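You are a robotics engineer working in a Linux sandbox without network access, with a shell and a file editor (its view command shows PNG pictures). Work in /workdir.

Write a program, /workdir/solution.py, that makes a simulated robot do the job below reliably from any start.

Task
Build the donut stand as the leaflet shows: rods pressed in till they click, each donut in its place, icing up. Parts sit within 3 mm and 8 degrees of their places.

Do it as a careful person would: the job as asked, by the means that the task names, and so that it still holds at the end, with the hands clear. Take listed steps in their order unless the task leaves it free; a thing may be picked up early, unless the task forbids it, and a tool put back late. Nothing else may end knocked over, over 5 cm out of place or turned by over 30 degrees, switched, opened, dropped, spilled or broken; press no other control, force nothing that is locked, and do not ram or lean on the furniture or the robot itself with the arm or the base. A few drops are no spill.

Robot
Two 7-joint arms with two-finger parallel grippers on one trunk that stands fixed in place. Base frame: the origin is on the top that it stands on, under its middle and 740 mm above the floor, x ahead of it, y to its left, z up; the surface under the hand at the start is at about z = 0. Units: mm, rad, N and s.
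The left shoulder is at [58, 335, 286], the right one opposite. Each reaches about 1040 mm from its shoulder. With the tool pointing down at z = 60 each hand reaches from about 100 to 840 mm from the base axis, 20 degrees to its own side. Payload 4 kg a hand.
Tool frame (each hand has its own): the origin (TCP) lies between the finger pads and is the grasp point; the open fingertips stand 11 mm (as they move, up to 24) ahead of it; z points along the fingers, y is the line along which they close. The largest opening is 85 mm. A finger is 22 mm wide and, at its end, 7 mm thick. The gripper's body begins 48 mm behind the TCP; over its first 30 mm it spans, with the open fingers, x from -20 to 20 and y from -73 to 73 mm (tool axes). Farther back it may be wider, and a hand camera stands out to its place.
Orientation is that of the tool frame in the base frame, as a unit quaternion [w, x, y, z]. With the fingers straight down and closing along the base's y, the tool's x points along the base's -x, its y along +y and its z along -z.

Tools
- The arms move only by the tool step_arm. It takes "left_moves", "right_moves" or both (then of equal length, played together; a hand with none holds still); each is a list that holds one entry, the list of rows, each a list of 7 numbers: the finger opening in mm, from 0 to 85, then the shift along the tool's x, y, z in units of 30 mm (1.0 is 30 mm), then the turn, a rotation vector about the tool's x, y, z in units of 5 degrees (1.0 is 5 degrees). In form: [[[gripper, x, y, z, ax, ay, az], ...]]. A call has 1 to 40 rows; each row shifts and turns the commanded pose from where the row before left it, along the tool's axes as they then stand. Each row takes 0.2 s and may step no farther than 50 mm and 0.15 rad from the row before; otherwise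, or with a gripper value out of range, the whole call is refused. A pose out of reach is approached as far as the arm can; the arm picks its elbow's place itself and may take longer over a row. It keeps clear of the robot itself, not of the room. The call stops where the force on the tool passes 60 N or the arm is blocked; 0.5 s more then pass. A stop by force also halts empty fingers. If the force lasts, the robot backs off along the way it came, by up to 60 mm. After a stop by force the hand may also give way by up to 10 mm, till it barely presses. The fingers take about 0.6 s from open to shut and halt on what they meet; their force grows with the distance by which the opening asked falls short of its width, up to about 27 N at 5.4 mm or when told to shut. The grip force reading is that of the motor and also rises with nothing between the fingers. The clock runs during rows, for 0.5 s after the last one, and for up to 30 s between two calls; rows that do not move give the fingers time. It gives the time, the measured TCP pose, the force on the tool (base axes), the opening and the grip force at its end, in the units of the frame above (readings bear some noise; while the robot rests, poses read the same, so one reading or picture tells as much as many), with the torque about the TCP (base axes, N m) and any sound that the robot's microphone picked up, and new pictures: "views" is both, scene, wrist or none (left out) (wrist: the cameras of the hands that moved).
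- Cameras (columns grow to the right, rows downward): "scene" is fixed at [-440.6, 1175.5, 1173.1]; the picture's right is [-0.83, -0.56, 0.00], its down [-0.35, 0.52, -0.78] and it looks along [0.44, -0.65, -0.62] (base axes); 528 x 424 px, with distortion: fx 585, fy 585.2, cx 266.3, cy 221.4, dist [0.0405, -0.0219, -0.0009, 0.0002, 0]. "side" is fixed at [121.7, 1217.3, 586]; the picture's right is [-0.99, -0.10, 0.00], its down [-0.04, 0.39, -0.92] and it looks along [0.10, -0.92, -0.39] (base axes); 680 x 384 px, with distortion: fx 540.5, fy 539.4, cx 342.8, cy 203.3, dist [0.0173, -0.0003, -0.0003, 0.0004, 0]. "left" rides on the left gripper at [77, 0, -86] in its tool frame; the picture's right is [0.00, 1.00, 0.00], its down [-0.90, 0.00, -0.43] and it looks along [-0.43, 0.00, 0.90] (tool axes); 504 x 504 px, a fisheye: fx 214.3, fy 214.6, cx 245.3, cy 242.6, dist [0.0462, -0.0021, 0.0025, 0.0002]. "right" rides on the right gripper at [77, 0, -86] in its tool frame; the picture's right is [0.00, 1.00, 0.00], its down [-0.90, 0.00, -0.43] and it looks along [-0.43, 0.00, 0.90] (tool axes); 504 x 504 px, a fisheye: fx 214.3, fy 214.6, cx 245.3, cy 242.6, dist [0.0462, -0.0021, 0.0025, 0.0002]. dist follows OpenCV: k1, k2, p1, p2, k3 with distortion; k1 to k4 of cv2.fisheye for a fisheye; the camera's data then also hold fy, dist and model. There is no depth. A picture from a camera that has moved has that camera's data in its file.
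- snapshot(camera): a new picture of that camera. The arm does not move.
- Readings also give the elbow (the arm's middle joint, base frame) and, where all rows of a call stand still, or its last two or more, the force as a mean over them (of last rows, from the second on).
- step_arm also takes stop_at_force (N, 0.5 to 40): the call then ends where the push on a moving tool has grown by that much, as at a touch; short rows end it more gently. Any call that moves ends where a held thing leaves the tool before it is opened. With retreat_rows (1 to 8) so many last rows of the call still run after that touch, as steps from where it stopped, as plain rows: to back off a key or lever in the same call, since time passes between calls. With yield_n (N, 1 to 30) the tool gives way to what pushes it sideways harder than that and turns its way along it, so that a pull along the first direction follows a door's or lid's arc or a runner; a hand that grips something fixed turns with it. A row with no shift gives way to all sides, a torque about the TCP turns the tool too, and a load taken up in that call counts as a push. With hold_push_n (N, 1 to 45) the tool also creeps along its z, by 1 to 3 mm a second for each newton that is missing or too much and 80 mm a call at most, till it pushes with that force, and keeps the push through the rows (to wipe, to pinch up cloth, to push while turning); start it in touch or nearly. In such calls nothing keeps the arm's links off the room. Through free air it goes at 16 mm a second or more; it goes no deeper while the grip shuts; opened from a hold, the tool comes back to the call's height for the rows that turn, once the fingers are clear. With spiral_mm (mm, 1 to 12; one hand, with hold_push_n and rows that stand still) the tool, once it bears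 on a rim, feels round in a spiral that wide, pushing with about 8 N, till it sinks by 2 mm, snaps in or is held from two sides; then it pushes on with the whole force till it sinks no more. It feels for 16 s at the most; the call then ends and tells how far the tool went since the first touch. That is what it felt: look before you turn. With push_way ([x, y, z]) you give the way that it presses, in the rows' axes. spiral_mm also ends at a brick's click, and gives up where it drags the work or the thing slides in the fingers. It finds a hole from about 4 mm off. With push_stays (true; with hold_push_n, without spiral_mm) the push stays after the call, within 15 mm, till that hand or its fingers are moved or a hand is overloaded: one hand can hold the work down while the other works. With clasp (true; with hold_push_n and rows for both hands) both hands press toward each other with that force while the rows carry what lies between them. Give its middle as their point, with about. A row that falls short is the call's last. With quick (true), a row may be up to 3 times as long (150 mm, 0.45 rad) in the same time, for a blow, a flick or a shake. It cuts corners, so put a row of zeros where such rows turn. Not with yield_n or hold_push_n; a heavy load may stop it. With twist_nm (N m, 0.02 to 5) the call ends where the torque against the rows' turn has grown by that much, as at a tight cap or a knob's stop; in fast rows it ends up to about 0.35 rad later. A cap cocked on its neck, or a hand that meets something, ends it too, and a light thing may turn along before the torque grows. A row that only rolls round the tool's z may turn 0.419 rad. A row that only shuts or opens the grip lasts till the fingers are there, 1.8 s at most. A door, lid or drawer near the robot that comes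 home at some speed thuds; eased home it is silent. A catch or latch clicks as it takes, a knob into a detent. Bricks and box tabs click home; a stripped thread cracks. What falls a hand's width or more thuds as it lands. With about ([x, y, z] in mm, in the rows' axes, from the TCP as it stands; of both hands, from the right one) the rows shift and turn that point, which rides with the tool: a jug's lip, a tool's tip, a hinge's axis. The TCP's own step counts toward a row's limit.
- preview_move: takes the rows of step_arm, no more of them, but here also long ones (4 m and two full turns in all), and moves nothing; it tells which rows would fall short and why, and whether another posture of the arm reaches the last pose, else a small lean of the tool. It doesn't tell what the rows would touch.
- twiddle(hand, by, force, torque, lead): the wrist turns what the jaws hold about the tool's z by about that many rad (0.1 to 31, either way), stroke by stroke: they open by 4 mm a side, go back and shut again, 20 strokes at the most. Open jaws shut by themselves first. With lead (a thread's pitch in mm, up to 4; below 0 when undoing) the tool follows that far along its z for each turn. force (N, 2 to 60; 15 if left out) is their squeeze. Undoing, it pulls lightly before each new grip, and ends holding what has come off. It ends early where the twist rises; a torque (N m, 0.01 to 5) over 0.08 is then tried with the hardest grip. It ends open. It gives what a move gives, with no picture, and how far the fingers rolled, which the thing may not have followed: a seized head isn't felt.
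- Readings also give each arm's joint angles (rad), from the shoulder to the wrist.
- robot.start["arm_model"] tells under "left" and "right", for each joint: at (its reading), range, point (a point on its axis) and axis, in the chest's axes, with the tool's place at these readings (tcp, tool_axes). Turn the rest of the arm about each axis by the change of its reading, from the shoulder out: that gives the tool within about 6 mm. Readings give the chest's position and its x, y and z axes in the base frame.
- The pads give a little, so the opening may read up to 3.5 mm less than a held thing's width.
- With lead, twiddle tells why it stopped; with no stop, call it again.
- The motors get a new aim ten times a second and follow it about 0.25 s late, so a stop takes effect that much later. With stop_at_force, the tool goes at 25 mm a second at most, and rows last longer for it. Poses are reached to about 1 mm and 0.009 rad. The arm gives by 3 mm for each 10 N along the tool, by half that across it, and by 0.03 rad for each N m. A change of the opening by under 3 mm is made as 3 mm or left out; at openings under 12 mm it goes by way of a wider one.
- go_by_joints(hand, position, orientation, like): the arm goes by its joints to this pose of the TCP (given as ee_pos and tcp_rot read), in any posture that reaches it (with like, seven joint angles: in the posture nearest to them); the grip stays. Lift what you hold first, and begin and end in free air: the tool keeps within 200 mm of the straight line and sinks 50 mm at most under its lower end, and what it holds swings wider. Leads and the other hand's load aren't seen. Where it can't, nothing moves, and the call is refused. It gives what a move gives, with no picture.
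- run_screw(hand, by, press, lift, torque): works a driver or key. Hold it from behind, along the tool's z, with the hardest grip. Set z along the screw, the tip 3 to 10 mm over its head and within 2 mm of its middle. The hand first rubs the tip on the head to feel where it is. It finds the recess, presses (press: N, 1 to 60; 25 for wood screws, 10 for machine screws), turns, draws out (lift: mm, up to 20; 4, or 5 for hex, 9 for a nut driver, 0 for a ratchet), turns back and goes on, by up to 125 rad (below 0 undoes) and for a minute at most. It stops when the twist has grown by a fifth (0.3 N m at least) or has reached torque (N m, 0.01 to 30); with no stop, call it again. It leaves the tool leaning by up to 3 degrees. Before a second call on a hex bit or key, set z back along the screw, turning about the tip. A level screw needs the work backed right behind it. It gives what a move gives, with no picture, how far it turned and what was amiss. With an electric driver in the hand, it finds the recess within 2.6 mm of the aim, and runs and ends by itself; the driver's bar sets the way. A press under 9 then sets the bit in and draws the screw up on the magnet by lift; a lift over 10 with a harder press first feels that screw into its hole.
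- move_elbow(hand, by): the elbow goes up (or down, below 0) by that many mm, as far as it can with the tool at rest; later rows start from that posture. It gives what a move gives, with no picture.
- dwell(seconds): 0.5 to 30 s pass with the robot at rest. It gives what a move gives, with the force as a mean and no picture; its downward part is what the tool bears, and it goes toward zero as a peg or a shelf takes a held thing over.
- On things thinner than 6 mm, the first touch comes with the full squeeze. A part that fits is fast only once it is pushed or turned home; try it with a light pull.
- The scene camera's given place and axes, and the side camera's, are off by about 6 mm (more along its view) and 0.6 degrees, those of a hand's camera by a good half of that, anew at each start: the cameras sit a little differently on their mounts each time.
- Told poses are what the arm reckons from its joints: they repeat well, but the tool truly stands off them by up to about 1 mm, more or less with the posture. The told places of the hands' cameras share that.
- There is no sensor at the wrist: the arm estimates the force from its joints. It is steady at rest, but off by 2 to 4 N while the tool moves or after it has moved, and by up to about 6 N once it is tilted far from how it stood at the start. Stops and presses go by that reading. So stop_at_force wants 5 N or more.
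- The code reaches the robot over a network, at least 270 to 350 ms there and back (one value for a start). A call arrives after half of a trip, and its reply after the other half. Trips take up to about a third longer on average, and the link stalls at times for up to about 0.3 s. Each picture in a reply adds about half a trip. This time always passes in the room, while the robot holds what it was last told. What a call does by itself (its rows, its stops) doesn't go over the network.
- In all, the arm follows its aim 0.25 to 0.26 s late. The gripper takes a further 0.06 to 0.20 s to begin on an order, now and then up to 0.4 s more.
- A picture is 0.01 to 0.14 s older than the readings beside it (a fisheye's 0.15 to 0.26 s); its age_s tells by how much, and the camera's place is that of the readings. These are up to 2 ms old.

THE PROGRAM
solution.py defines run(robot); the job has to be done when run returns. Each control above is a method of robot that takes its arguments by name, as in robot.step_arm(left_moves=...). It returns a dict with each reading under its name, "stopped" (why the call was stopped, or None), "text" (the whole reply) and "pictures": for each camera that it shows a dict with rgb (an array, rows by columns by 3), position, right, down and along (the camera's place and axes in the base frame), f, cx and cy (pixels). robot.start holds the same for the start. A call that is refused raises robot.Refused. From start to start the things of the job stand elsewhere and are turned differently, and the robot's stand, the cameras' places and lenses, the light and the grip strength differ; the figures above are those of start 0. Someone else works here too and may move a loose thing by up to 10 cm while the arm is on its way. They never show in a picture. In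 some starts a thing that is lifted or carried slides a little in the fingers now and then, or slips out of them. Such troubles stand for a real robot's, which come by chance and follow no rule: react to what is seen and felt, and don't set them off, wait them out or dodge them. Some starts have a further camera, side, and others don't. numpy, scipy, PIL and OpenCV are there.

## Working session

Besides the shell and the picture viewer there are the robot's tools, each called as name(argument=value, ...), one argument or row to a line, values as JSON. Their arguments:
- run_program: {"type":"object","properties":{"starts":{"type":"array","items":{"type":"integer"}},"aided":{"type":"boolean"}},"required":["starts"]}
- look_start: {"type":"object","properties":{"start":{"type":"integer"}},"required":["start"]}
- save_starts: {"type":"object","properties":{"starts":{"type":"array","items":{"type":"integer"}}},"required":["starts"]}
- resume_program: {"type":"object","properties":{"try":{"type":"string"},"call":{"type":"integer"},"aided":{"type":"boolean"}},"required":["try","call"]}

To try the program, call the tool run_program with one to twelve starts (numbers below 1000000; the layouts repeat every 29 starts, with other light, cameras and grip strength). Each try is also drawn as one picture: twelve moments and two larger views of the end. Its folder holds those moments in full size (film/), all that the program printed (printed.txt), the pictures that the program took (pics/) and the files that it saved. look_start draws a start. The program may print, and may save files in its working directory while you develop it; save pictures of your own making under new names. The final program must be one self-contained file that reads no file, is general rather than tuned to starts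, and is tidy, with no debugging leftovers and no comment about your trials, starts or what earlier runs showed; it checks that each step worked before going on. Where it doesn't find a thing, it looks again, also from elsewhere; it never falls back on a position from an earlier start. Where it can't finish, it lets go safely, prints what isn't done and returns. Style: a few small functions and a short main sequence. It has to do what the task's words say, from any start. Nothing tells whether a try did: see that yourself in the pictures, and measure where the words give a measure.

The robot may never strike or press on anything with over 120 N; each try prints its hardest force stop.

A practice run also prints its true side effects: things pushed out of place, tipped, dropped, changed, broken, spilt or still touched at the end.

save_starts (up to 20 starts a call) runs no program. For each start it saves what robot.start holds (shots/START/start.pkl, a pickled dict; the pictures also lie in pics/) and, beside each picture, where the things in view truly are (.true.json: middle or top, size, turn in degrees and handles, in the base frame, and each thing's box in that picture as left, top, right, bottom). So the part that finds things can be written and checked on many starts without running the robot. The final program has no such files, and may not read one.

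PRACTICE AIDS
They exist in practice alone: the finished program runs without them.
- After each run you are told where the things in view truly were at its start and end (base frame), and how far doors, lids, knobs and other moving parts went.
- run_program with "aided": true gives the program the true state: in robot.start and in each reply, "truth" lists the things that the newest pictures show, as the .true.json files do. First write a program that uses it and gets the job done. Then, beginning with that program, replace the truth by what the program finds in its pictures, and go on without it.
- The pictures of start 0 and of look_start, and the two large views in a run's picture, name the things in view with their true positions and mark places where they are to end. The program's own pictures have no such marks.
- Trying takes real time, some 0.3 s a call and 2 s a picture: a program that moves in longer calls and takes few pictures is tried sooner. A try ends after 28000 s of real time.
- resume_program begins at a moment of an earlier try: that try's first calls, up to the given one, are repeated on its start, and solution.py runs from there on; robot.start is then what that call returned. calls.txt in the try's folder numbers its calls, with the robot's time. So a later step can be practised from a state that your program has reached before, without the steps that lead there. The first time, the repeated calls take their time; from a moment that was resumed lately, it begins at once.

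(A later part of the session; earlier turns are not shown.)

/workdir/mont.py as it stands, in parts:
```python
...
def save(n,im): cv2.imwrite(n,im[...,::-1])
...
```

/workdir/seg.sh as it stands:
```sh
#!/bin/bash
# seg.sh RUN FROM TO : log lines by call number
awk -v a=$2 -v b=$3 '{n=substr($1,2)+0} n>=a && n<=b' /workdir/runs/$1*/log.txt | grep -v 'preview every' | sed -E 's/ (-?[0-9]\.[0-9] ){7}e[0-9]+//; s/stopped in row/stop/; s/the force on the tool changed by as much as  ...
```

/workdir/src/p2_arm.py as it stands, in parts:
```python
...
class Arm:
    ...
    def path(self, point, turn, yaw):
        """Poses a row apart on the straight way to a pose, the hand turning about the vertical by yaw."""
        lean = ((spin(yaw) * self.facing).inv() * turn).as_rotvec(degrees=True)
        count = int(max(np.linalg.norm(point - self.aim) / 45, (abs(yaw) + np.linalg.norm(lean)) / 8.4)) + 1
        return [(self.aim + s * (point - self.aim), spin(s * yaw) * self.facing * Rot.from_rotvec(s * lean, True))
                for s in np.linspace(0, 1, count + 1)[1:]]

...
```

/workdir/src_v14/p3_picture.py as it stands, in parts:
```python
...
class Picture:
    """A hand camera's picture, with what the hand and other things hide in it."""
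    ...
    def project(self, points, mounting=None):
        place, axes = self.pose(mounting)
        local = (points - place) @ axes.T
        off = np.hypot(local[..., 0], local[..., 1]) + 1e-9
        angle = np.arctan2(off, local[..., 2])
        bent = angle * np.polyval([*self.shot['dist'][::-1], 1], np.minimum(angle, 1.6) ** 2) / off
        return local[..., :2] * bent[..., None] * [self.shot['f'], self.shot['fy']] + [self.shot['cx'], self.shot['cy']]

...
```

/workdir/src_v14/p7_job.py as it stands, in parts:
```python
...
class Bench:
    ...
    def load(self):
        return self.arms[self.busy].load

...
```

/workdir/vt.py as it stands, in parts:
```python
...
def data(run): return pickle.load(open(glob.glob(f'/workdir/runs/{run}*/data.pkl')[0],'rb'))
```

run_program(
  starts=[152,153,154,157,158,159,160,161,162,163],
  aided=true,
)

```text
start 152: the program ran to its end; ended at 1471 s after 623 calls; force stops 0; side effects: none; picture: runs/063_start152/film.png
truly, at the start (base frame, mm): marble base middle [253.0, 38.0, 12.0], turned 71.0 degrees; oak disc middle [351.0, -211.0, 26.0], turned -107.0 degrees; strawberry ring donut middle [320.0, 414.0, 18.0], turned -129.0 degrees; vanilla ring donut middle [399.0, 414.0, 18.0], turned -82.0 degrees; chocolate ring donut middle [241.0, 414.0, 18.0], turned -35.0 degrees; horseshoe finial middle [282.0, -195.0, 52.0], turned -107.0 degrees; oak disc middle [329.0, -282.0, 26.0], turned -107.0 degrees; chocolate ring donut middle [241.0, 335.0, 18.0], turned 153.0 degrees; strawberry ring donut middle [320.0, 335.0, 18.0], turned -160.0 degrees; vanilla ring donut middle [399.0, 335.0, 18.0], turned -113.0 degrees; strawberry ring donut middle [320.0, 256.0, 18.0], turned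 -66.0 degrees; trophy finial middle [262.0, -262.0, 51.0], turned -107.0 degrees; oak disc middle [307.0, -354.0, 26.0], turned -107.0 degrees; vanilla ring donut middle [399.0, 256.0, 18.0], turned 122.0 degrees; chocolate ring donut middle [241.0, 256.0, 18.0], turned 169.0 degrees; rose finial middle [241.0, -329.0, 51.0], turned -107.0 degrees
truly, at the end (base frame, mm): marble base middle [253.0, 38.0, 12.0], turned 71.0 degrees; oak disc middle [338.0, -211.0, 26.0], turned -105.0 degrees; strawberry ring donut middle [320.0, 414.0, 18.0], turned -129.0 degrees; vanilla ring donut middle [399.0, 414.0, 18.0], turned -82.0 degrees; chocolate ring donut middle [241.0, 414.0, 18.0], turned -35.0 degrees; horseshoe finial middle [268.0, -196.0, 52.0], turned -118.0 degrees; oak disc middle [287.0, -261.0, 26.0], turned -53.0 degrees; chocolate ring donut middle [241.0, 335.0, 18.0], turned 153.0 degrees; strawberry ring donut middle [320.0, 335.0, 18.0], turned -160.0 degrees; vanilla ring donut middle [399.0, 335.0, 18.0], turned -113.0 degrees; strawberry ring donut middle [320.0, 256.0, 18.0], turned -66.0 degrees; trophy finial middle [249.0, -265.0, 51.0], turned -111.0 degrees; oak disc middle [298.0, -355.0, 26.0], turned -105.0 degrees; vanilla ring donut middle [399.0, 256.0, 18.0], turned 122.0 degrees; chocolate ring donut middle [241.0, 256.0, 18.0], turned 169.0 degrees; rose finial middle [232.0, -333.0, 51.0], turned -105.0 degrees
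The medium rod (left): forced drop.
The medium rod (left): it does not come free.
The medium rod (left): it does not stand where it was sought.
The long rod (middle): forced drop.
The short rod (right): forced drop.
The short rod (right): it did not click.
The donut stand is built.

start 153: the program ran to its end; ended at 977 s after 438 calls; force stops 0; side effects: none; picture: runs/063_start153/film.png
truly, at the start (base frame, mm): marble base middle [318.0, 101.0, 12.0], turned -89.0 degrees; oak disc middle [265.0, -162.0, 26.0], turned -77.0 degrees; strawberry ring donut middle [309.0, 467.0, 18.0], turned -127.0 degrees; vanilla ring donut middle [388.0, 470.0, 18.0], turned -80.0 degrees; chocolate ring donut middle [230.0, 465.0, 18.0], turned -33.0 degrees; horseshoe finial middle [198.0, -183.0, 52.0], turned -77.0 degrees; oak disc middle [283.0, -235.0, 26.0], turned -77.0 degrees; chocolate ring donut middle [232.0, 386.0, 18.0], turned 155.0 degrees; strawberry ring donut middle [311.0, 388.0, 18.0], turned -158.0 degrees; vanilla ring donut middle [390.0, 391.0, 18.0], turned -111.0 degrees; strawberry ring donut middle [314.0, 309.0, 18.0], turned -64.0 degrees; trophy finial middle [214.0, -251.0, 51.0], turned -77.0 degrees; oak disc middle [300.0, -308.0, 26.0], turned -77.0 degrees; vanilla ring donut middle [393.0, 312.0, 18.0], turned 124.0 degrees; chocolate ring donut middle [235.0, 307.0, 18.0], turned 171.0 degrees; rose finial middle [231.0, -320.0, 51.0], turned -77.0 degrees
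truly, at the end (base frame, mm): marble base middle [318.0, 101.0, 12.0], turned -89.0 degrees; oak disc middle [265.0, -162.0, 26.0], turned -77.0 degrees; strawberry ring donut middle [309.0, 467.0, 18.0], turned -127.0 degrees; vanilla ring donut middle [388.0, 470.0, 18.0], turned -80.0 degrees; chocolate ring donut middle [230.0, 465.0, 18.0], turned -33.0 degrees; horseshoe finial middle [198.0, -183.0, 52.0], turned -77.0 degrees; oak disc middle [283.0, -235.0, 26.0], turned -77.0 degrees; chocolate ring donut middle [232.0, 386.0, 18.0], turned 155.0 degrees; strawberry ring donut middle [311.0, 388.0, 18.0], turned -158.0 degrees; vanilla ring donut middle [390.0, 391.0, 18.0], turned -111.0 degrees; strawberry ring donut middle [314.0, 309.0, 18.0], turned -64.0 degrees; trophy finial middle [214.0, -251.0, 51.0], turned -77.0 degrees; oak disc middle [300.0, -308.0, 26.0], turned -77.0 degrees; vanilla ring donut middle [393.0, 312.0, 18.0], turned 124.0 degrees; chocolate ring donut middle [235.0, 307.0, 18.0], turned 171.0 degrees; rose finial middle [231.0, -320.0, 51.0], turned -77.0 degrees
The medium rod (left): forced drop.
The long rod (middle): forced drop.
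The long rod (middle): it did not click.
The short rod (right): forced drop.
The donut stand is built.

start 154: the program ran to its end; ended at 963 s after 422 calls; force stops 0; side effects: none; picture: runs/063_start154/film.png
truly, at the start (base frame, mm): marble base middle [268.0, -34.0, 12.0], turned -159.0 degrees; oak disc middle [353.0, -244.0, 26.0], turned -87.0 degrees; strawberry ring donut middle [300.0, 306.0, 18.0], turned -132.0 degrees; vanilla ring donut middle [378.0, 302.0, 18.0], turned -85.0 degrees; chocolate ring donut middle [221.0, 310.0, 18.0], turned -38.0 degrees; horseshoe finial middle [284.0, -252.0, 52.0], turned -87.0 degrees; oak disc middle [357.0, -319.0, 26.0], turned -87.0 degrees; chocolate ring donut middle [216.0, 231.0, 18.0], turned 150.0 degrees; strawberry ring donut middle [295.0, 227.0, 18.0], turned -163.0 degrees; vanilla ring donut middle [374.0, 223.0, 18.0], turned -116.0 degrees; strawberry ring donut middle [291.0, 148.0, 18.0], turned -69.0 degrees; trophy finial middle [287.0, -322.0, 51.0], turned -87.0 degrees; oak disc middle [360.0, -394.0, 26.0], turned -87.0 degrees; vanilla ring donut middle [370.0, 144.0, 18.0], turned 119.0 degrees; chocolate ring donut middle [212.0, 152.0, 18.0], turned 166.0 degrees; rose finial middle [290.0, -392.0, 51.0], turned -87.0 degrees
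truly, at the end (base frame, mm): marble base middle [268.0, -34.0, 12.0], turned -159.0 degrees; oak disc middle [352.0, -249.0, 26.0], turned -87.0 degrees; strawberry ring donut middle [300.0, 306.0, 18.0], turned -132.0 degrees; vanilla ring donut middle [378.0, 302.0, 18.0], turned -85.0 degrees; chocolate ring donut middle [221.0, 310.0, 18.0], turned -38.0 degrees; horseshoe finial middle [284.0, -252.0, 52.0], turned -87.0 degrees; oak disc middle [357.0, -319.0, 26.0], turned -87.0 degrees; chocolate ring donut middle [216.0, 231.0, 18.0], turned 150.0 degrees; strawberry ring donut middle [295.0, 227.0, 18.0], turned -163.0 degrees; vanilla ring donut middle [374.0, 223.0, 18.0], turned -116.0 degrees; strawberry ring donut middle [291.0, 148.0, 18.0], turned -69.0 degrees; trophy finial middle [287.0, -322.0, 51.0], turned -87.0 degrees; oak disc middle [360.0, -394.0, 26.0], turned -87.0 degrees; vanilla ring donut middle [370.0, 144.0, 18.0], turned 119.0 degrees; chocolate ring donut middle [212.0, 152.0, 18.0], turned 166.0 degrees; rose finial middle [290.0, -392.0, 51.0], turned -87.0 degrees
The medium rod (left): forced drop.
The medium rod (left): the other hand missed it.
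The long rod (middle): forced drop.
The long rod (middle): it does not stand where it was sought.
The long rod (middle): it does not stand where it was sought.
The long rod (middle): it does not stand where it was sought.
The long rod (middle): it does not stand where it was sought.
GAVE UP long rod
The donut stand is built.

start 157: the program ran to its end; ended at 1610 s after 739 calls; force stops 0; side effects: none; picture: runs/063_start157/film.png
truly, at the start (base frame, mm): marble base middle [173.0, 93.0, 12.0], turned -86.0 degrees; oak disc middle [319.0, -179.0, 26.0], turned -110.0 degrees; strawberry ring donut middle [316.0, 472.0, 18.0], turned -127.0 degrees; vanilla ring donut middle [395.0, 474.0, 18.0], turned -80.0 degrees; chocolate ring donut middle [237.0, 470.0, 18.0], turned -33.0 degrees; horseshoe finial middle [252.0, -159.0, 52.0], turned -110.0 degrees; oak disc middle [293.0, -249.0, 26.0], turned -110.0 degrees; chocolate ring donut middle [239.0, 391.0, 18.0], turned 155.0 degrees; strawberry ring donut middle [318.0, 393.0, 18.0], turned -158.0 degrees; vanilla ring donut middle [397.0, 395.0, 18.0], turned -111.0 degrees; strawberry ring donut middle [320.0, 314.0, 18.0], turned -64.0 degrees; trophy finial middle [227.0, -225.0, 51.0], turned -110.0 degrees; oak disc middle [267.0, -319.0, 26.0], turned -110.0 degrees; vanilla ring donut middle [399.0, 316.0, 18.0], turned 124.0 degrees; chocolate ring donut middle [241.0, 312.0, 18.0], turned 171.0 degrees; rose finial middle [203.0, -291.0, 51.0], turned -110.0 degrees
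truly, at the end (base frame, mm): marble base middle [173.0, 94.0, 12.0], turned -86.0 degrees; oak disc middle [320.0, -179.0, 26.0], turned -109.0 degrees; strawberry ring donut middle [316.0, 472.0, 18.0], turned -127.0 degrees; vanilla ring donut middle [395.0, 474.0, 18.0], turned -80.0 degrees; chocolate ring donut middle [237.0, 470.0, 18.0], turned -33.0 degrees; horseshoe finial middle [203.0, -150.0, 25.0], turned -103.0 degrees; oak disc middle [299.0, -279.0, 26.0], turned -165.0 degrees; chocolate ring donut middle [239.0, 391.0, 18.0], turned 155.0 degrees; strawberry ring donut middle [318.0, 393.0, 18.0], turned -158.0 degrees; vanilla ring donut middle [397.0, 395.0, 18.0], turned -111.0 degrees; strawberry ring donut middle [320.0, 314.0, 18.0], turned -64.0 degrees; trophy finial middle [227.0, -225.0, 51.0], turned -110.0 degrees; oak disc middle [263.0, -324.0, 26.0], turned -111.0 degrees; vanilla ring donut middle [399.0, 316.0, 18.0], turned 124.0 degrees; chocolate ring donut middle [241.0, 312.0, 18.0], turned 171.0 degrees; rose finial middle [203.0, -291.0, 51.0], turned -110.0 degrees
The medium rod (left): forced drop.
The medium rod (left): it did not click.
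The long rod (middle): forced drop.
The long rod (middle): it did not click.
The short rod (right): forced drop.
The short rod (right): it slipped out of the fingers.
The short rod (right): it slipped out of the fingers.
The short rod (right): it did not click.
The donut stand is built.

start 158: the program ran to its end; ended at 1296 s after 562 calls; force stops 0; side effects: none; picture: runs/063_start158/film.png
truly, at the start (base frame, mm): marble base middle [278.0, -55.0, 12.0], turned -33.0 degrees; oak disc middle [285.0, -263.0, 26.0], turned -83.0 degrees; strawberry ring donut middle [311.0, 320.0, 18.0], turned -129.0 degrees; vanilla ring donut middle [390.0, 319.0, 18.0], turned -82.0 degrees; chocolate ring donut middle [232.0, 320.0, 18.0], turned -35.0 degrees; horseshoe finial middle [216.0, -276.0, 52.0], turned -83.0 degrees; oak disc middle [293.0, -337.0, 26.0], turned -83.0 degrees; chocolate ring donut middle [232.0, 241.0, 18.0], turned 153.0 degrees; strawberry ring donut middle [311.0, 241.0, 18.0], turned -160.0 degrees; vanilla ring donut middle [390.0, 240.0, 18.0], turned -113.0 degrees; strawberry ring donut middle [310.0, 162.0, 18.0], turned -66.0 degrees; trophy finial middle [224.0, -345.0, 51.0], turned -83.0 degrees; oak disc middle [302.0, -412.0, 26.0], turned -83.0 degrees; vanilla ring donut middle [389.0, 161.0, 18.0], turned 122.0 degrees; chocolate ring donut middle [231.0, 162.0, 18.0], turned 169.0 degrees; rose finial middle [232.0, -415.0, 51.0], turned -83.0 degrees
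truly, at the end (base frame, mm): marble base middle [278.0, -56.0, 12.0], turned -33.0 degrees; oak disc middle [285.0, -263.0, 26.0], turned -83.0 degrees; strawberry ring donut middle [311.0, 320.0, 18.0], turned -129.0 degrees; vanilla ring donut middle [390.0, 319.0, 18.0], turned -82.0 degrees; chocolate ring donut middle [232.0, 320.0, 18.0], turned -35.0 degrees; horseshoe finial middle [216.0, -276.0, 52.0], turned -83.0 degrees; oak disc middle [293.0, -337.0, 26.0], turned -83.0 degrees; chocolate ring donut middle [232.0, 241.0, 18.0], turned 153.0 degrees; strawberry ring donut middle [311.0, 241.0, 18.0], turned -160.0 degrees; vanilla ring donut middle [390.0, 240.0, 18.0], turned -113.0 degrees; strawberry ring donut middle [310.0, 162.0, 18.0], turned -66.0 degrees; trophy finial middle [224.0, -345.0, 51.0], turned -83.0 degrees; oak disc middle [302.0, -412.0, 26.0], turned -83.0 degrees; vanilla ring donut middle [389.0, 161.0, 18.0], turned 122.0 degrees; chocolate ring donut middle [231.0, 162.0, 18.0], turned 169.0 degrees; rose finial middle [232.0, -415.0, 51.0], turned -83.0 degrees
The medium rod (left): forced drop.
The medium rod (left): it did not click.
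The long rod (middle): forced drop.
The short rod (right): forced drop.
The short rod (right): it slipped out of the fingers.
The short rod (right): it does not stand where it was sought.
The short rod (right): it does not stand where it was sought.
The short rod (right): it does not stand where it was sought.
GAVE UP short rod
The donut stand is built.

start 159: the program ran to its end; ended at 918 s after 371 calls; force stops 0; side effects: none; picture: runs/063_start159/film.png
truly, at the start (base frame, mm): marble base middle [238.0, 34.0, 12.0], turned 83.0 degrees; oak disc middle [318.0, -201.0, 26.0], turned -95.0 degrees; strawberry ring donut middle [311.0, 422.0, 18.0], turned -130.0 degrees; vanilla ring donut middle [390.0, 421.0, 18.0], turned -83.0 degrees; chocolate ring donut middle [232.0, 423.0, 18.0], turned -36.0 degrees; horseshoe finial middle [247.0, -200.0, 52.0], turned -95.0 degrees; oak disc middle [311.0, -276.0, 26.0], turned -95.0 degrees; chocolate ring donut middle [231.0, 344.0, 18.0], turned 152.0 degrees; strawberry ring donut middle [310.0, 343.0, 18.0], turned -161.0 degrees; vanilla ring donut middle [389.0, 342.0, 18.0], turned -114.0 degrees; strawberry ring donut middle [310.0, 264.0, 18.0], turned -67.0 degrees; trophy finial middle [241.0, -269.0, 51.0], turned -95.0 degrees; oak disc middle [304.0, -350.0, 26.0], turned -95.0 degrees; vanilla ring donut middle [389.0, 263.0, 18.0], turned 121.0 degrees; chocolate ring donut middle [231.0, 265.0, 18.0], turned 168.0 degrees; rose finial middle [235.0, -339.0, 51.0], turned -95.0 degrees
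truly, at the end (base frame, mm): marble base middle [238.0, 34.0, 12.0], turned 83.0 degrees; oak disc middle [318.0, -201.0, 26.0], turned -95.0 degrees; strawberry ring donut middle [311.0, 422.0, 18.0], turned -130.0 degrees; vanilla ring donut middle [390.0, 421.0, 18.0], turned -83.0 degrees; chocolate ring donut middle [232.0, 423.0, 18.0], turned -36.0 degrees; horseshoe finial middle [247.0, -200.0, 52.0], turned -95.0 degrees; oak disc middle [311.0, -276.0, 26.0], turned -95.0 degrees; chocolate ring donut middle [231.0, 344.0, 18.0], turned 152.0 degrees; strawberry ring donut middle [310.0, 343.0, 18.0], turned -161.0 degrees; vanilla ring donut middle [389.0, 342.0, 18.0], turned -114.0 degrees; strawberry ring donut middle [310.0, 264.0, 18.0], turned -67.0 degrees; trophy finial middle [241.0, -269.0, 51.0], turned -95.0 degrees; oak disc middle [304.0, -350.0, 26.0], turned -95.0 degrees; vanilla ring donut middle [389.0, 263.0, 18.0], turned 121.0 degrees; chocolate ring donut middle [231.0, 265.0, 18.0], turned 168.0 degrees; rose finial middle [235.0, -339.0, 51.0], turned -95.0 degrees
The medium rod (left): forced drop.
The medium rod (left): the right hand did not get to [211. -58. 189.] (out of reach).
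The medium rod (left): it does not stand where it was sought.
The medium rod (left): it did not click.
The medium rod (left): the right hand did not get to [211. -58. 189.] (out of reach).
GAVE UP medium rod
The donut stand is built.

start 160: the program ran to its end; ended at 1211 s after 526 calls; force stops 0; side effects: none; picture: runs/063_start160/film.png
truly, at the start (base frame, mm): marble base middle [354.0, -359.0, 12.0], turned -88.0 degrees; oak disc middle [278.0, -616.0, 26.0], turned -104.0 degrees; strawberry ring donut middle [299.0, 23.0, 18.0], turned -128.0 degrees; vanilla ring donut middle [378.0, 25.0, 18.0], turned -81.0 degrees; chocolate ring donut middle [221.0, 21.0, 18.0], turned -34.0 degrees; horseshoe finial middle [209.0, -603.0, 52.0], turned -104.0 degrees; oak disc middle [259.0, -689.0, 26.0], turned -104.0 degrees; chocolate ring donut middle [222.0, -57.0, 18.0], turned 154.0 degrees; strawberry ring donut middle [301.0, -56.0, 18.0], turned -159.0 degrees; vanilla ring donut middle [380.0, -54.0, 18.0], turned -112.0 degrees; strawberry ring donut middle [303.0, -135.0, 18.0], turned -65.0 degrees; trophy finial middle [192.0, -671.0, 51.0], turned -104.0 degrees; oak disc middle [241.0, -761.0, 26.0], turned -104.0 degrees; vanilla ring donut middle [382.0, -133.0, 18.0], turned 123.0 degrees; chocolate ring donut middle [224.0, -136.0, 18.0], turned 170.0 degrees; rose finial middle [174.0, -739.0, 51.0], turned -104.0 degrees
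truly, at the end (base frame, mm): marble base middle [354.0, -359.0, 12.0], turned -88.0 degrees; oak disc middle [277.0, -616.0, 26.0], turned -104.0 degrees; strawberry ring donut middle [299.0, 23.0, 18.0], turned -128.0 degrees; vanilla ring donut middle [378.0, 25.0, 18.0], turned -81.0 degrees; chocolate ring donut middle [221.0, 21.0, 18.0], turned -34.0 degrees; horseshoe finial middle [209.0, -603.0, 52.0], turned -104.0 degrees; oak disc middle [259.0, -688.0, 26.0], turned -105.0 degrees; chocolate ring donut middle [222.0, -57.0, 18.0], turned 154.0 degrees; strawberry ring donut middle [301.0, -56.0, 18.0], turned -159.0 degrees; vanilla ring donut middle [380.0, -54.0, 18.0], turned -112.0 degrees; strawberry ring donut middle [303.0, -135.0, 18.0], turned -65.0 degrees; trophy finial middle [191.0, -670.0, 51.0], turned -104.0 degrees; oak disc middle [241.0, -761.0, 26.0], turned -104.0 degrees; vanilla ring donut middle [382.0, -133.0, 18.0], turned 123.0 degrees; chocolate ring donut middle [224.0, -136.0, 18.0], turned 170.0 degrees; rose finial middle [174.0, -739.0, 51.0], turned -104.0 degrees
The medium rod (left): forced drop.
The long rod (middle): forced drop.
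The long rod (middle): it does not stand where it was sought.
The long rod (middle): it does not stand where it was sought.
The short rod (right): forced drop.
The donut stand is built.

start 161: the program ran to its end; ended at 938 s after 342 calls; force stops 0; side effects: none; picture: runs/063_start161/film.png
truly, at the start (base frame, mm): marble base middle [247.0, 30.0, 12.0], turned 165.0 degrees; oak disc middle [297.0, -200.0, 26.0], turned -76.0 degrees; strawberry ring donut middle [282.0, 387.0, 18.0], turned -124.0 degrees; vanilla ring donut middle [361.0, 394.0, 18.0], turned -77.0 degrees; chocolate ring donut middle [203.0, 380.0, 18.0], turned -30.0 degrees; horseshoe finial middle [230.0, -222.0, 52.0], turned -76.0 degrees; oak disc middle [315.0, -273.0, 26.0], turned -76.0 degrees; chocolate ring donut middle [210.0, 302.0, 18.0], turned 158.0 degrees; strawberry ring donut middle [289.0, 308.0, 18.0], turned -155.0 degrees; vanilla ring donut middle [367.0, 315.0, 18.0], turned -108.0 degrees; strawberry ring donut middle [295.0, 230.0, 18.0], turned -61.0 degrees; trophy finial middle [247.0, -289.0, 51.0], turned -76.0 degrees; oak disc middle [333.0, -345.0, 26.0], turned -76.0 degrees; vanilla ring donut middle [374.0, 236.0, 18.0], turned 127.0 degrees; chocolate ring donut middle [217.0, 223.0, 18.0], turned 174.0 degrees; rose finial middle [264.0, -358.0, 51.0], turned -76.0 degrees
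truly, at the end (base frame, mm): marble base middle [247.0, 30.0, 12.0], turned 165.0 degrees; oak disc middle [295.0, -195.0, 26.0], turned -79.0 degrees; strawberry ring donut middle [282.0, 387.0, 18.0], turned -124.0 degrees; vanilla ring donut middle [361.0, 394.0, 18.0], turned -77.0 degrees; chocolate ring donut middle [203.0, 380.0, 18.0], turned -30.0 degrees; horseshoe finial middle [230.0, -222.0, 52.0], turned -76.0 degrees; oak disc middle [315.0, -273.0, 26.0], turned -76.0 degrees; chocolate ring donut middle [210.0, 302.0, 18.0], turned 158.0 degrees; strawberry ring donut middle [289.0, 308.0, 18.0], turned -155.0 degrees; vanilla ring donut middle [367.0, 315.0, 18.0], turned -108.0 degrees; strawberry ring donut middle [295.0, 230.0, 18.0], turned -61.0 degrees; trophy finial middle [247.0, -289.0, 51.0], turned -76.0 degrees; oak disc middle [333.0, -345.0, 26.0], turned -76.0 degrees; vanilla ring donut middle [374.0, 236.0, 18.0], turned 127.0 degrees; chocolate ring donut middle [217.0, 223.0, 18.0], turned 174.0 degrees; rose finial middle [264.0, -358.0, 51.0], turned -76.0 degrees
The medium rod (left): forced drop.
The medium rod (left): it does not stand where it was sought.
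The medium rod (left): it does not stand where it was sought.
The medium rod (left): it does not stand where it was sought.
The medium rod (left): it does not stand where it was sought.
GAVE UP medium rod
The donut stand is built.

start 162: the program ran to its end; ended at 1032 s after 443 calls; force stops 0; side effects: none; picture: runs/063_start162/film.png
truly, at the start (base frame, mm): marble base middle [277.0, 8.0, 12.0], turned 33.0 degrees; oak disc middle [343.0, -274.0, 26.0], turned -109.0 degrees; strawberry ring donut middle [299.0, 370.0, 18.0], turned -132.0 degrees; vanilla ring donut middle [378.0, 366.0, 18.0], turned -85.0 degrees; chocolate ring donut middle [220.0, 373.0, 18.0], turned -38.0 degrees; horseshoe finial middle [275.0, -256.0, 52.0], turned -109.0 degrees; oak disc middle [318.0, -345.0, 26.0], turned -109.0 degrees; chocolate ring donut middle [217.0, 294.0, 18.0], turned 150.0 degrees; strawberry ring donut middle [295.0, 291.0, 18.0], turned -163.0 degrees; vanilla ring donut middle [374.0, 287.0, 18.0], turned -116.0 degrees; strawberry ring donut middle [292.0, 212.0, 18.0], turned -69.0 degrees; trophy finial middle [252.0, -322.0, 51.0], turned -109.0 degrees; oak disc middle [294.0, -416.0, 26.0], turned -109.0 degrees; vanilla ring donut middle [371.0, 208.0, 18.0], turned 119.0 degrees; chocolate ring donut middle [213.0, 216.0, 18.0], turned 166.0 degrees; rose finial middle [229.0, -389.0, 51.0], turned -109.0 degrees
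truly, at the end (base frame, mm): marble base middle [277.0, 8.0, 12.0], turned 33.0 degrees; oak disc middle [343.0, -273.0, 26.0], turned -109.0 degrees; strawberry ring donut middle [299.0, 370.0, 18.0], turned -132.0 degrees; vanilla ring donut middle [378.0, 366.0, 18.0], turned -85.0 degrees; chocolate ring donut middle [220.0, 373.0, 18.0], turned -38.0 degrees; horseshoe finial middle [275.0, -256.0, 52.0], turned -107.0 degrees; oak disc middle [318.0, -344.0, 26.0], turned -109.0 degrees; chocolate ring donut middle [217.0, 294.0, 18.0], turned 150.0 degrees; strawberry ring donut middle [295.0, 291.0, 18.0], turned -163.0 degrees; vanilla ring donut middle [374.0, 287.0, 18.0], turned -116.0 degrees; strawberry ring donut middle [292.0, 212.0, 18.0], turned -69.0 degrees; trophy finial middle [252.0, -322.0, 51.0], turned -109.0 degrees; oak disc middle [294.0, -415.0, 26.0], turned -109.0 degrees; vanilla ring donut middle [371.0, 208.0, 18.0], turned 119.0 degrees; chocolate ring donut middle [213.0, 216.0, 18.0], turned 166.0 degrees; rose finial middle [230.0, -388.0, 51.0], turned -109.0 degrees
The medium rod (left): forced drop.
The long rod (middle): forced drop.
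The long rod (middle): it does not stand where it was sought.
The short rod (right): forced drop.
The short rod (right): it is not to be seen, or no hand has room at it.
The short rod (right): it is not to be seen, or no hand has room at it.
The short rod (right): it is not to be seen, or no hand has room at it.
The short rod (right): it is not to be seen, or no hand has room at it.
GAVE UP short rod
The donut stand is built.

start 163: the program ran to its end; ended at 765 s after 347 calls; force stops 0; side effects: none; picture: runs/063_start163/film.png
truly, at the start (base frame, mm): marble base middle [201.0, 26.0, 12.0], turned -86.0 degrees; oak disc middle [358.0, -200.0, 26.0], turned -91.0 degrees; strawberry ring donut middle [301.0, 415.0, 18.0], turned -127.0 degrees; vanilla ring donut middle [380.0, 417.0, 18.0], turned -80.0 degrees; chocolate ring donut middle [222.0, 412.0, 18.0], turned -33.0 degrees; horseshoe finial middle [287.0, -204.0, 52.0], turned -91.0 degrees; oak disc middle [356.0, -275.0, 26.0], turned -91.0 degrees; chocolate ring donut middle [224.0, 333.0, 18.0], turned 155.0 degrees; strawberry ring donut middle [303.0, 336.0, 18.0], turned -158.0 degrees; vanilla ring donut middle [382.0, 338.0, 18.0], turned -111.0 degrees; strawberry ring donut middle [306.0, 257.0, 18.0], turned -64.0 degrees; trophy finial middle [286.0, -274.0, 51.0], turned -91.0 degrees; oak disc middle [355.0, -350.0, 26.0], turned -91.0 degrees; vanilla ring donut middle [385.0, 259.0, 18.0], turned 124.0 degrees; chocolate ring donut middle [227.0, 254.0, 18.0], turned 171.0 degrees; rose finial middle [285.0, -344.0, 51.0], turned -91.0 degrees
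truly, at the end (base frame, mm): marble base middle [201.0, 26.0, 12.0], turned -86.0 degrees; oak disc middle [358.0, -200.0, 26.0], turned -91.0 degrees; strawberry ring donut middle [301.0, 415.0, 18.0], turned -127.0 degrees; vanilla ring donut middle [380.0, 417.0, 18.0], turned -80.0 degrees; chocolate ring donut middle [222.0, 412.0, 18.0], turned -33.0 degrees; horseshoe finial middle [287.0, -204.0, 52.0], turned -91.0 degrees; oak disc middle [356.0, -275.0, 26.0], turned -91.0 degrees; chocolate ring donut middle [224.0, 333.0, 18.0], turned 155.0 degrees; strawberry ring donut middle [303.0, 336.0, 18.0], turned -158.0 degrees; vanilla ring donut middle [382.0, 338.0, 18.0], turned -111.0 degrees; strawberry ring donut middle [306.0, 257.0, 18.0], turned -64.0 degrees; trophy finial middle [286.0, -274.0, 51.0], turned -91.0 degrees; oak disc middle [355.0, -350.0, 26.0], turned -91.0 degrees; vanilla ring donut middle [385.0, 259.0, 18.0], turned 124.0 degrees; chocolate ring donut middle [227.0, 254.0, 18.0], turned 171.0 degrees; rose finial middle [285.0, -344.0, 51.0], turned -91.0 degrees
The medium rod (left): forced drop.
The long rod (middle): forced drop.
The short rod (right): forced drop.
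The donut stand is built.
```

```bash
cd /workdir; for s in 154 158 159 161 162; do echo == $s; grep "FORCED\|stray\|TROUBLE\|take\|lean\|drag" runs/063_start$s/log.txt | cut -c1-130 | tac | awk '{print} /FORCED/{exit}' | tac | head -22; done
```

```text
== 154
#241 t555 FORCED [359.70 -216.60 334.20]
#241 t555 TROUBLE forced drop
#262 t610 stray long rod 0.09 [352.29 -246.06 34.39] [0.24 0.97 0.00] -14.03
#274 t628 stray long rod 0.08 [352.08 -245.39 33.16] [0.24 0.97 0.00] 166.05
#274 t628 take long rod right 0 8 100 0.43
#281 t641 lean 0.09 [17.08 -19.40 0.00]
#281 t641 TROUBLE it does not stand where it was sought
#303 t697 stray long rod 0.13 [352.07 -245.20 35.34] [-0.24 -0.97 -0.01] -13.94
#314 t713 stray long rod -0.18 [359.83 -399.04 18.98] [-0.18 0.32 0.93] 11.15
#325 t729 stray long rod -0.23 [424.36 -389.67 12.81] [-0.21 0.19 0.96] 104.57
#325 t729 take long rod right 0 8 180 0.39
#331 t748 lean 0.31 [21.94 9.44 0.00]
#331 t748 TROUBLE it does not stand where it was sought
#353 t798 stray long rod 0.10 [352.11 -245.57 34.50] [0.24 0.97 -0.00] -15.21
#365 t818 stray long rod -0.09 [277.19 -46.34 43.22] [-0.23 -0.26 -0.94] -145.14
#365 t818 take long rod right 0 8 100 0.44
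#372 t832 lean 0.09 [17.08 -18.70 0.00]
#372 t832 TROUBLE it does not stand where it was sought
#402 t917 stray long rod 0.13 [352.19 -246.80 34.53] [0.25 0.97 0.01] 166.15
#413 t934 stray long rod -0.22 [420.63 -383.28 3.95] [-0.18 0.19 -0.97] -168.47
#413 t934 take long rod right 0 8 180 0.39
#419 t953 lean 0.32 [22.64 10.14 0.00]
== 158
#365 t812 FORCED [319.30 -136.60 282.40]
#365 t812 TROUBLE forced drop
#387 t867 stray short rod 0.18 [302.01 -79.29 28.36] [0.22 -0.98 0.01] 15.05
#387 t867 take short rod right 60 8 0 1.80
#402 t895 TROUBLE it slipped out of the fingers
#423 t944 stray short rod 0.10 [303.80 -82.24 27.26] [0.24 -0.97 0.00] 13.85
#436 t977 stray short rod -0.11 [229.49 159.20 32.62] [0.37 0.14 0.92] 35.42
#448 t1005 stray short rod 0.11 [303.51 -81.90 27.52] [0.24 -0.97 -0.02] -166.32
#448 t1005 take short rod right 0 8 40 0.47
#454 t1028 lean 0.10 [11.49 -20.15 0.00]
#454 t1028 TROUBLE it does not stand where it was sought
#475 t1082 stray short rod 0.11 [302.94 -81.70 26.59] [0.25 -0.97 0.01] 14.23
#487 t1112 stray short rod -0.18 [284.89 -264.04 26.81] [0.31 -0.40 -0.86] -13.27
#500 t1145 stray short rod -0.11 [226.32 165.66 22.75] [-0.18 0.47 -0.86] -87.59
#513 t1175 stray short rod -0.09 [365.69 -90.22 11.01] [0.23 0.25 -0.94] -127.46
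#513 t1175 take short rod right 0 8 260 0.69
#520 t1191 lean 0.25 [-7.30 -3.47 0.00]
#520 t1191 TROUBLE it does not stand where it was sought
#541 t1244 stray short rod 0.11 [303.24 -82.39 26.21] [-0.24 0.97 0.01] -165.59
#553 t1264 stray short rod -0.20 [305.93 -254.57 17.07] [0.39 0.20 0.90] 59.30
#553 t1264 take short rod right 0 8 40 0.47
#559 t1286 lean 0.10 [-20.71 -8.95 0.00]
== 159
#83 t233 FORCED [238.00 -113.00 308.60]
#83 t233 TROUBLE forced drop
#104 t289 stray medium rod 0.44 [181.09 -126.85 2.65] [0.99 0.16 0.02] 99.46
#104 t289 take medium rod left 90 8 180 0.97
#144 t398 TROUBLE the right hand did not get to [211. -58. 189.] (out of reach)
#180 t481 stray medium rod 0.21 [375.90 -281.52 47.31] [-0.03 -0.02 1.00] -138.12
#191 t498 stray medium rod 0.30 [375.56 -282.37 56.12] [0.01 -0.00 -1.00] -117.28
#203 t527 stray medium rod -0.11 [213.45 -59.74 8.63] [0.26 -0.22 -0.94] -127.45
#203 t527 take medium rod left 0 8 180 0.38
#210 t552 lean 0.10 [19.47 -17.09 0.00]
#210 t552 TROUBLE it does not stand where it was sought
#232 t614 stray medium rod 0.26 [375.82 -282.38 48.88] [0.01 -0.00 -1.00] -43.24
#243 t632 stray medium rod 0.25 [375.64 -281.78 52.15] [0.00 0.00 1.00] -60.05
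#255 t660 stray medium rod -0.09 [210.91 -59.97 11.18] [-0.26 0.21 0.94] -137.52
#255 t660 take medium rod right -10 8 140 0.52
#262 t682 lean 0.88 [0.65 0.76 0.00]
#299 t740 TROUBLE it did not click
#300 t742 take medium rod right 0 8 0 0.37
#353 t869 TROUBLE the right hand did not get to [211. -58. 189.] (out of reach)
== 161
#91 t260 FORCED [374.70 -237.40 307.60]
#91 t260 TROUBLE forced drop
#127 t369 stray medium rod -0.08 [305.71 -224.47 24.81] [-0.91 -0.42 -0.01] -79.63
#138 t384 stray medium rod -0.19 [329.02 -213.17 22.88] [-0.90 -0.43 0.02] -64.22
#138 t384 take medium rod right 0 8 40 0.67
#145 t404 lean 0.10 [-8.28 -22.27 0.00]
#145 t404 TROUBLE it does not stand where it was sought
#182 t512 stray medium rod -0.07 [307.12 -224.11 22.51] [-0.90 -0.43 0.01] 113.67
#195 t543 stray medium rod -0.00 [286.63 72.98 24.99] [0.97 -0.26 -0.00] -104.49
#209 t569 stray medium rod -0.24 [359.55 -195.66 42.38] [0.06 0.18 0.98] -162.13
#209 t569 take medium rod right 0 8 220 0.36
#215 t590 lean 0.41 [-1.89 10.22 0.00]
#215 t590 TROUBLE it does not stand where it was sought
#252 t702 stray medium rod -0.07 [306.79 -224.29 24.39] [0.90 0.43 -0.01] -75.89
#264 t722 stray medium rod -0.14 [348.42 -25.74 -28.65] [-0.29 0.30 0.91] 124.81
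#264 t722 take medium rod right 0 8 140 0.67
#271 t737 lean 0.32 [-21.26 3.00 0.00]
#271 t737 TROUBLE it does not stand where it was sought
#308 t848 stray medium rod -0.08 [306.56 -223.43 25.10] [-0.90 -0.44 0.03] -63.35
#321 t879 stray medium rod 0.01 [285.98 73.00 23.87] [0.97 -0.26 -0.00] 74.87
#333 t906 stray medium rod -0.21 [391.48 -323.09 39.75] [-0.02 0.03 1.00] -59.34
#333 t906 take medium rod right 0 8 220 0.36
== 162
#320 t734 FORCED [383.20 -91.10 281.70]
#320 t734 TROUBLE forced drop
#339 t772 stray short rod 0.23 [440.32 64.83 3.98] [0.01 1.00 -0.04] -177.32
#339 t772 take short rod left 35 0 270 2.63
#347 t799 drag [-41.38 17.69 0.00] [-0.30 -3.80 -5.60] [-41.33 16.34 -8.27]
#360 t816 stray short rod 0.29 [424.32 62.94 4.33] [-0.44 0.90 0.05] -155.79
#360 t816 TROUBLE it is not to be seen, or no hand has room at it
#380 t869 stray short rod 0.29 [424.38 63.33 5.67] [-0.44 0.90 0.02] 26.11
#380 t869 take short rod left 35 0 180 2.59
#388 t895 drag [-14.66 -42.54 0.00] [4.00 1.20 -1.70] [-13.78 -40.77 -7.98]
#401 t914 stray short rod 0.22 [423.34 60.98 4.84] [-0.50 0.87 0.02] 28.17
#401 t914 TROUBLE it is not to be seen, or no hand has room at it
#421 t966 stray short rod 0.28 [422.34 62.69 5.32] [0.50 -0.87 -0.04] 42.01
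#421 t966 TROUBLE it is not to be seen, or no hand has room at it
#441 t1018 stray short rod 0.29 [422.36 62.15 3.67] [0.50 -0.87 -0.01] -148.86
#441 t1018 TROUBLE it is not to be seen, or no hand has room at it
```

```bash
cd /workdir && cat > near2.py <<'EOF'
import sys,types,pickle; sys.path.insert(0,'/workdir')
from t_lift import *
from PIL import Image
def picture(d):
    arm=types.SimpleNamespace(point=d['point'],turn=N.Rot.from_quat(d['turn']),width=d['width'],mounting=d['mounting']); return N.Picture(d['pic'],arm)
def views(run,n):
    D=pickle.load(open(f'/workdir/runs/{run}/data.pkl','rb')); return [d for d in D if n-12<d['n']<=n][-4:]
if __name__=='__main__':
    cases=[('063_start154',262,(352,-246,34)),('063_start158',423,(303,-82,27)),('063_start161',127,(306,-224,24)),('063_start162',421,(422,62,4))]
    im=Image.new('RGB',(1280,1280))
    for r,(run,n,m) in enumerate(cases):
        for k,d in enumerate(views(run,n)):
            p=picture(d); u,v=p.project(np.array([m],float))[0]
            im.paste(Image.fromarray(d['pic']['rgb']).crop((int(u)-80,int(v)-80,int(u)+80,int(v)+80)).resize((320,320),Image.BICUBIC),(320*k,320*r))
    im.save('/workdir/v/rods.png')
EOF
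python3 near2.py; ./seg.sh 063_start159 128 144 260 | grep -v "picture"; grep "^#14[0-4] " runs/063_start159/log.txt | cut -c1-330
```

```text
#128 t356  . step l 430.5 88.8 331.0 F -1.4 1.3 -0.5 w 8.10 39.00 
#129 t357  . step r 429.6 -50.0 310.1 F 1.8 -1.7 0.0 w 0.00 31.30 
#130 t363  . step r 430.3 -22.0 309.8 F 2.8 -1.2 -2.2 w 0.00 31.70 stop 24: force
#130 t363 felt end -2.35 40
#131 t364  . step r 430.3 -26.0 310.0 F 2.2 -0.4 -2.0 w 0.00 31.30 
#132 t366  . step r 430.4 -25.8 310.0 F 2.2 -0.3 -2.0 w 30.00 0.00 
#133 t368  . step r 430.1 17.7 309.5 F 1.7 -1.4 -0.8 w 30.00 0.00 
#134 t370  . step r 430.2 17.3 309.5 F 2.0 -1.7 -0.8 w 8.10 38.30 
#135 t372  . dwel l 431.0 92.7 330.6 F -0.5 0.0 0.1 w 7.50 38.70 
#135 t372 passed 8.10 39.20 [2.00 -1.70 -0.80] [-1.40 1.30 -0.50]
#136 t374  . step l 431.0 92.8 330.5 F -0.5 -0.1 0.1 w 40.80 0.20 
#137 t375  . step l 430.7 92.0 411.2 F 0.0 0.0 -1.0 w 40.80 0.00 
#138 t377  . step r 430.7 -82.1 310.0 F 2.3 -1.6 -1.3 w 8.10 39.20 
#139 t383  . go_b l 149.6 819.4 350.0 F 2.7 -0.7 -1.4 w 40.80 0.00 
#140 t386  . step r 430.9 -82.1 310.5 F 0.4 -0.7 1.4 w 8.10 38.50 
#140 t386 set 240 0.38
#141 t395  . go_b r 210.9 -58.3 330.4 F 0.5 -0.6 0.0 w 8.10 39.40 
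#143 t396  . step r 210.7 -58.9 259.4 F -0.6 -0.8 0.7 w 8.10 38.20 
#144 t398  . step r 212.3 -56.9 202.6 F -0.3 -1.2 0.5 w 8.10 39.30 right hand out of reach, approached as far as the arm can: row 2 (row 2: joint 1 at its end (1 is at the shoulder); short by 14.0 mm and 0.0 rad)
#144 t398 TROUBLE the right hand did not get to [211. -58. 189.] (out of reach)
#140 t386  . step r 430.9 -82.1 310.5 F 0.4 -0.7 1.4 w 8.10 38.50 0.3 0.4 -0.4 1.4 0.1 1.4 -0.7 e680 
#140 t386 set 240 0.38
#141 t395  . go_b r 210.9 -58.3 330.4 F 0.5 -0.6 0.0 w 8.10 39.40 2.7 -0.3 1.4 1.8 0.3 1.4 1.1 e690 
#142 t395  . preview every row is in reach
#143 t396  . step r 210.7 -58.9 259.4 F -0.6 -0.8 0.7 w 8.10 38.20 2.9 -0.3 1.6 2.0 0.3 1.2 1.0 e688 
#144 t398  . step r 212.3 -56.9 202.6 F -0.3 -1.2 0.5 w 8.10 39.30 3.1 -0.6 1.6 2.1 0.6 1.1 0.7 e648 right hand out of reach, approached as far as the arm can: row 2 (row 2: joint 1 at its end (1 is at the shoulder); short by 14.0 mm and 0.0 rad)
#144 t398 TROUBLE the right hand did not get to [211. -58. 189.] (out of reach)
```

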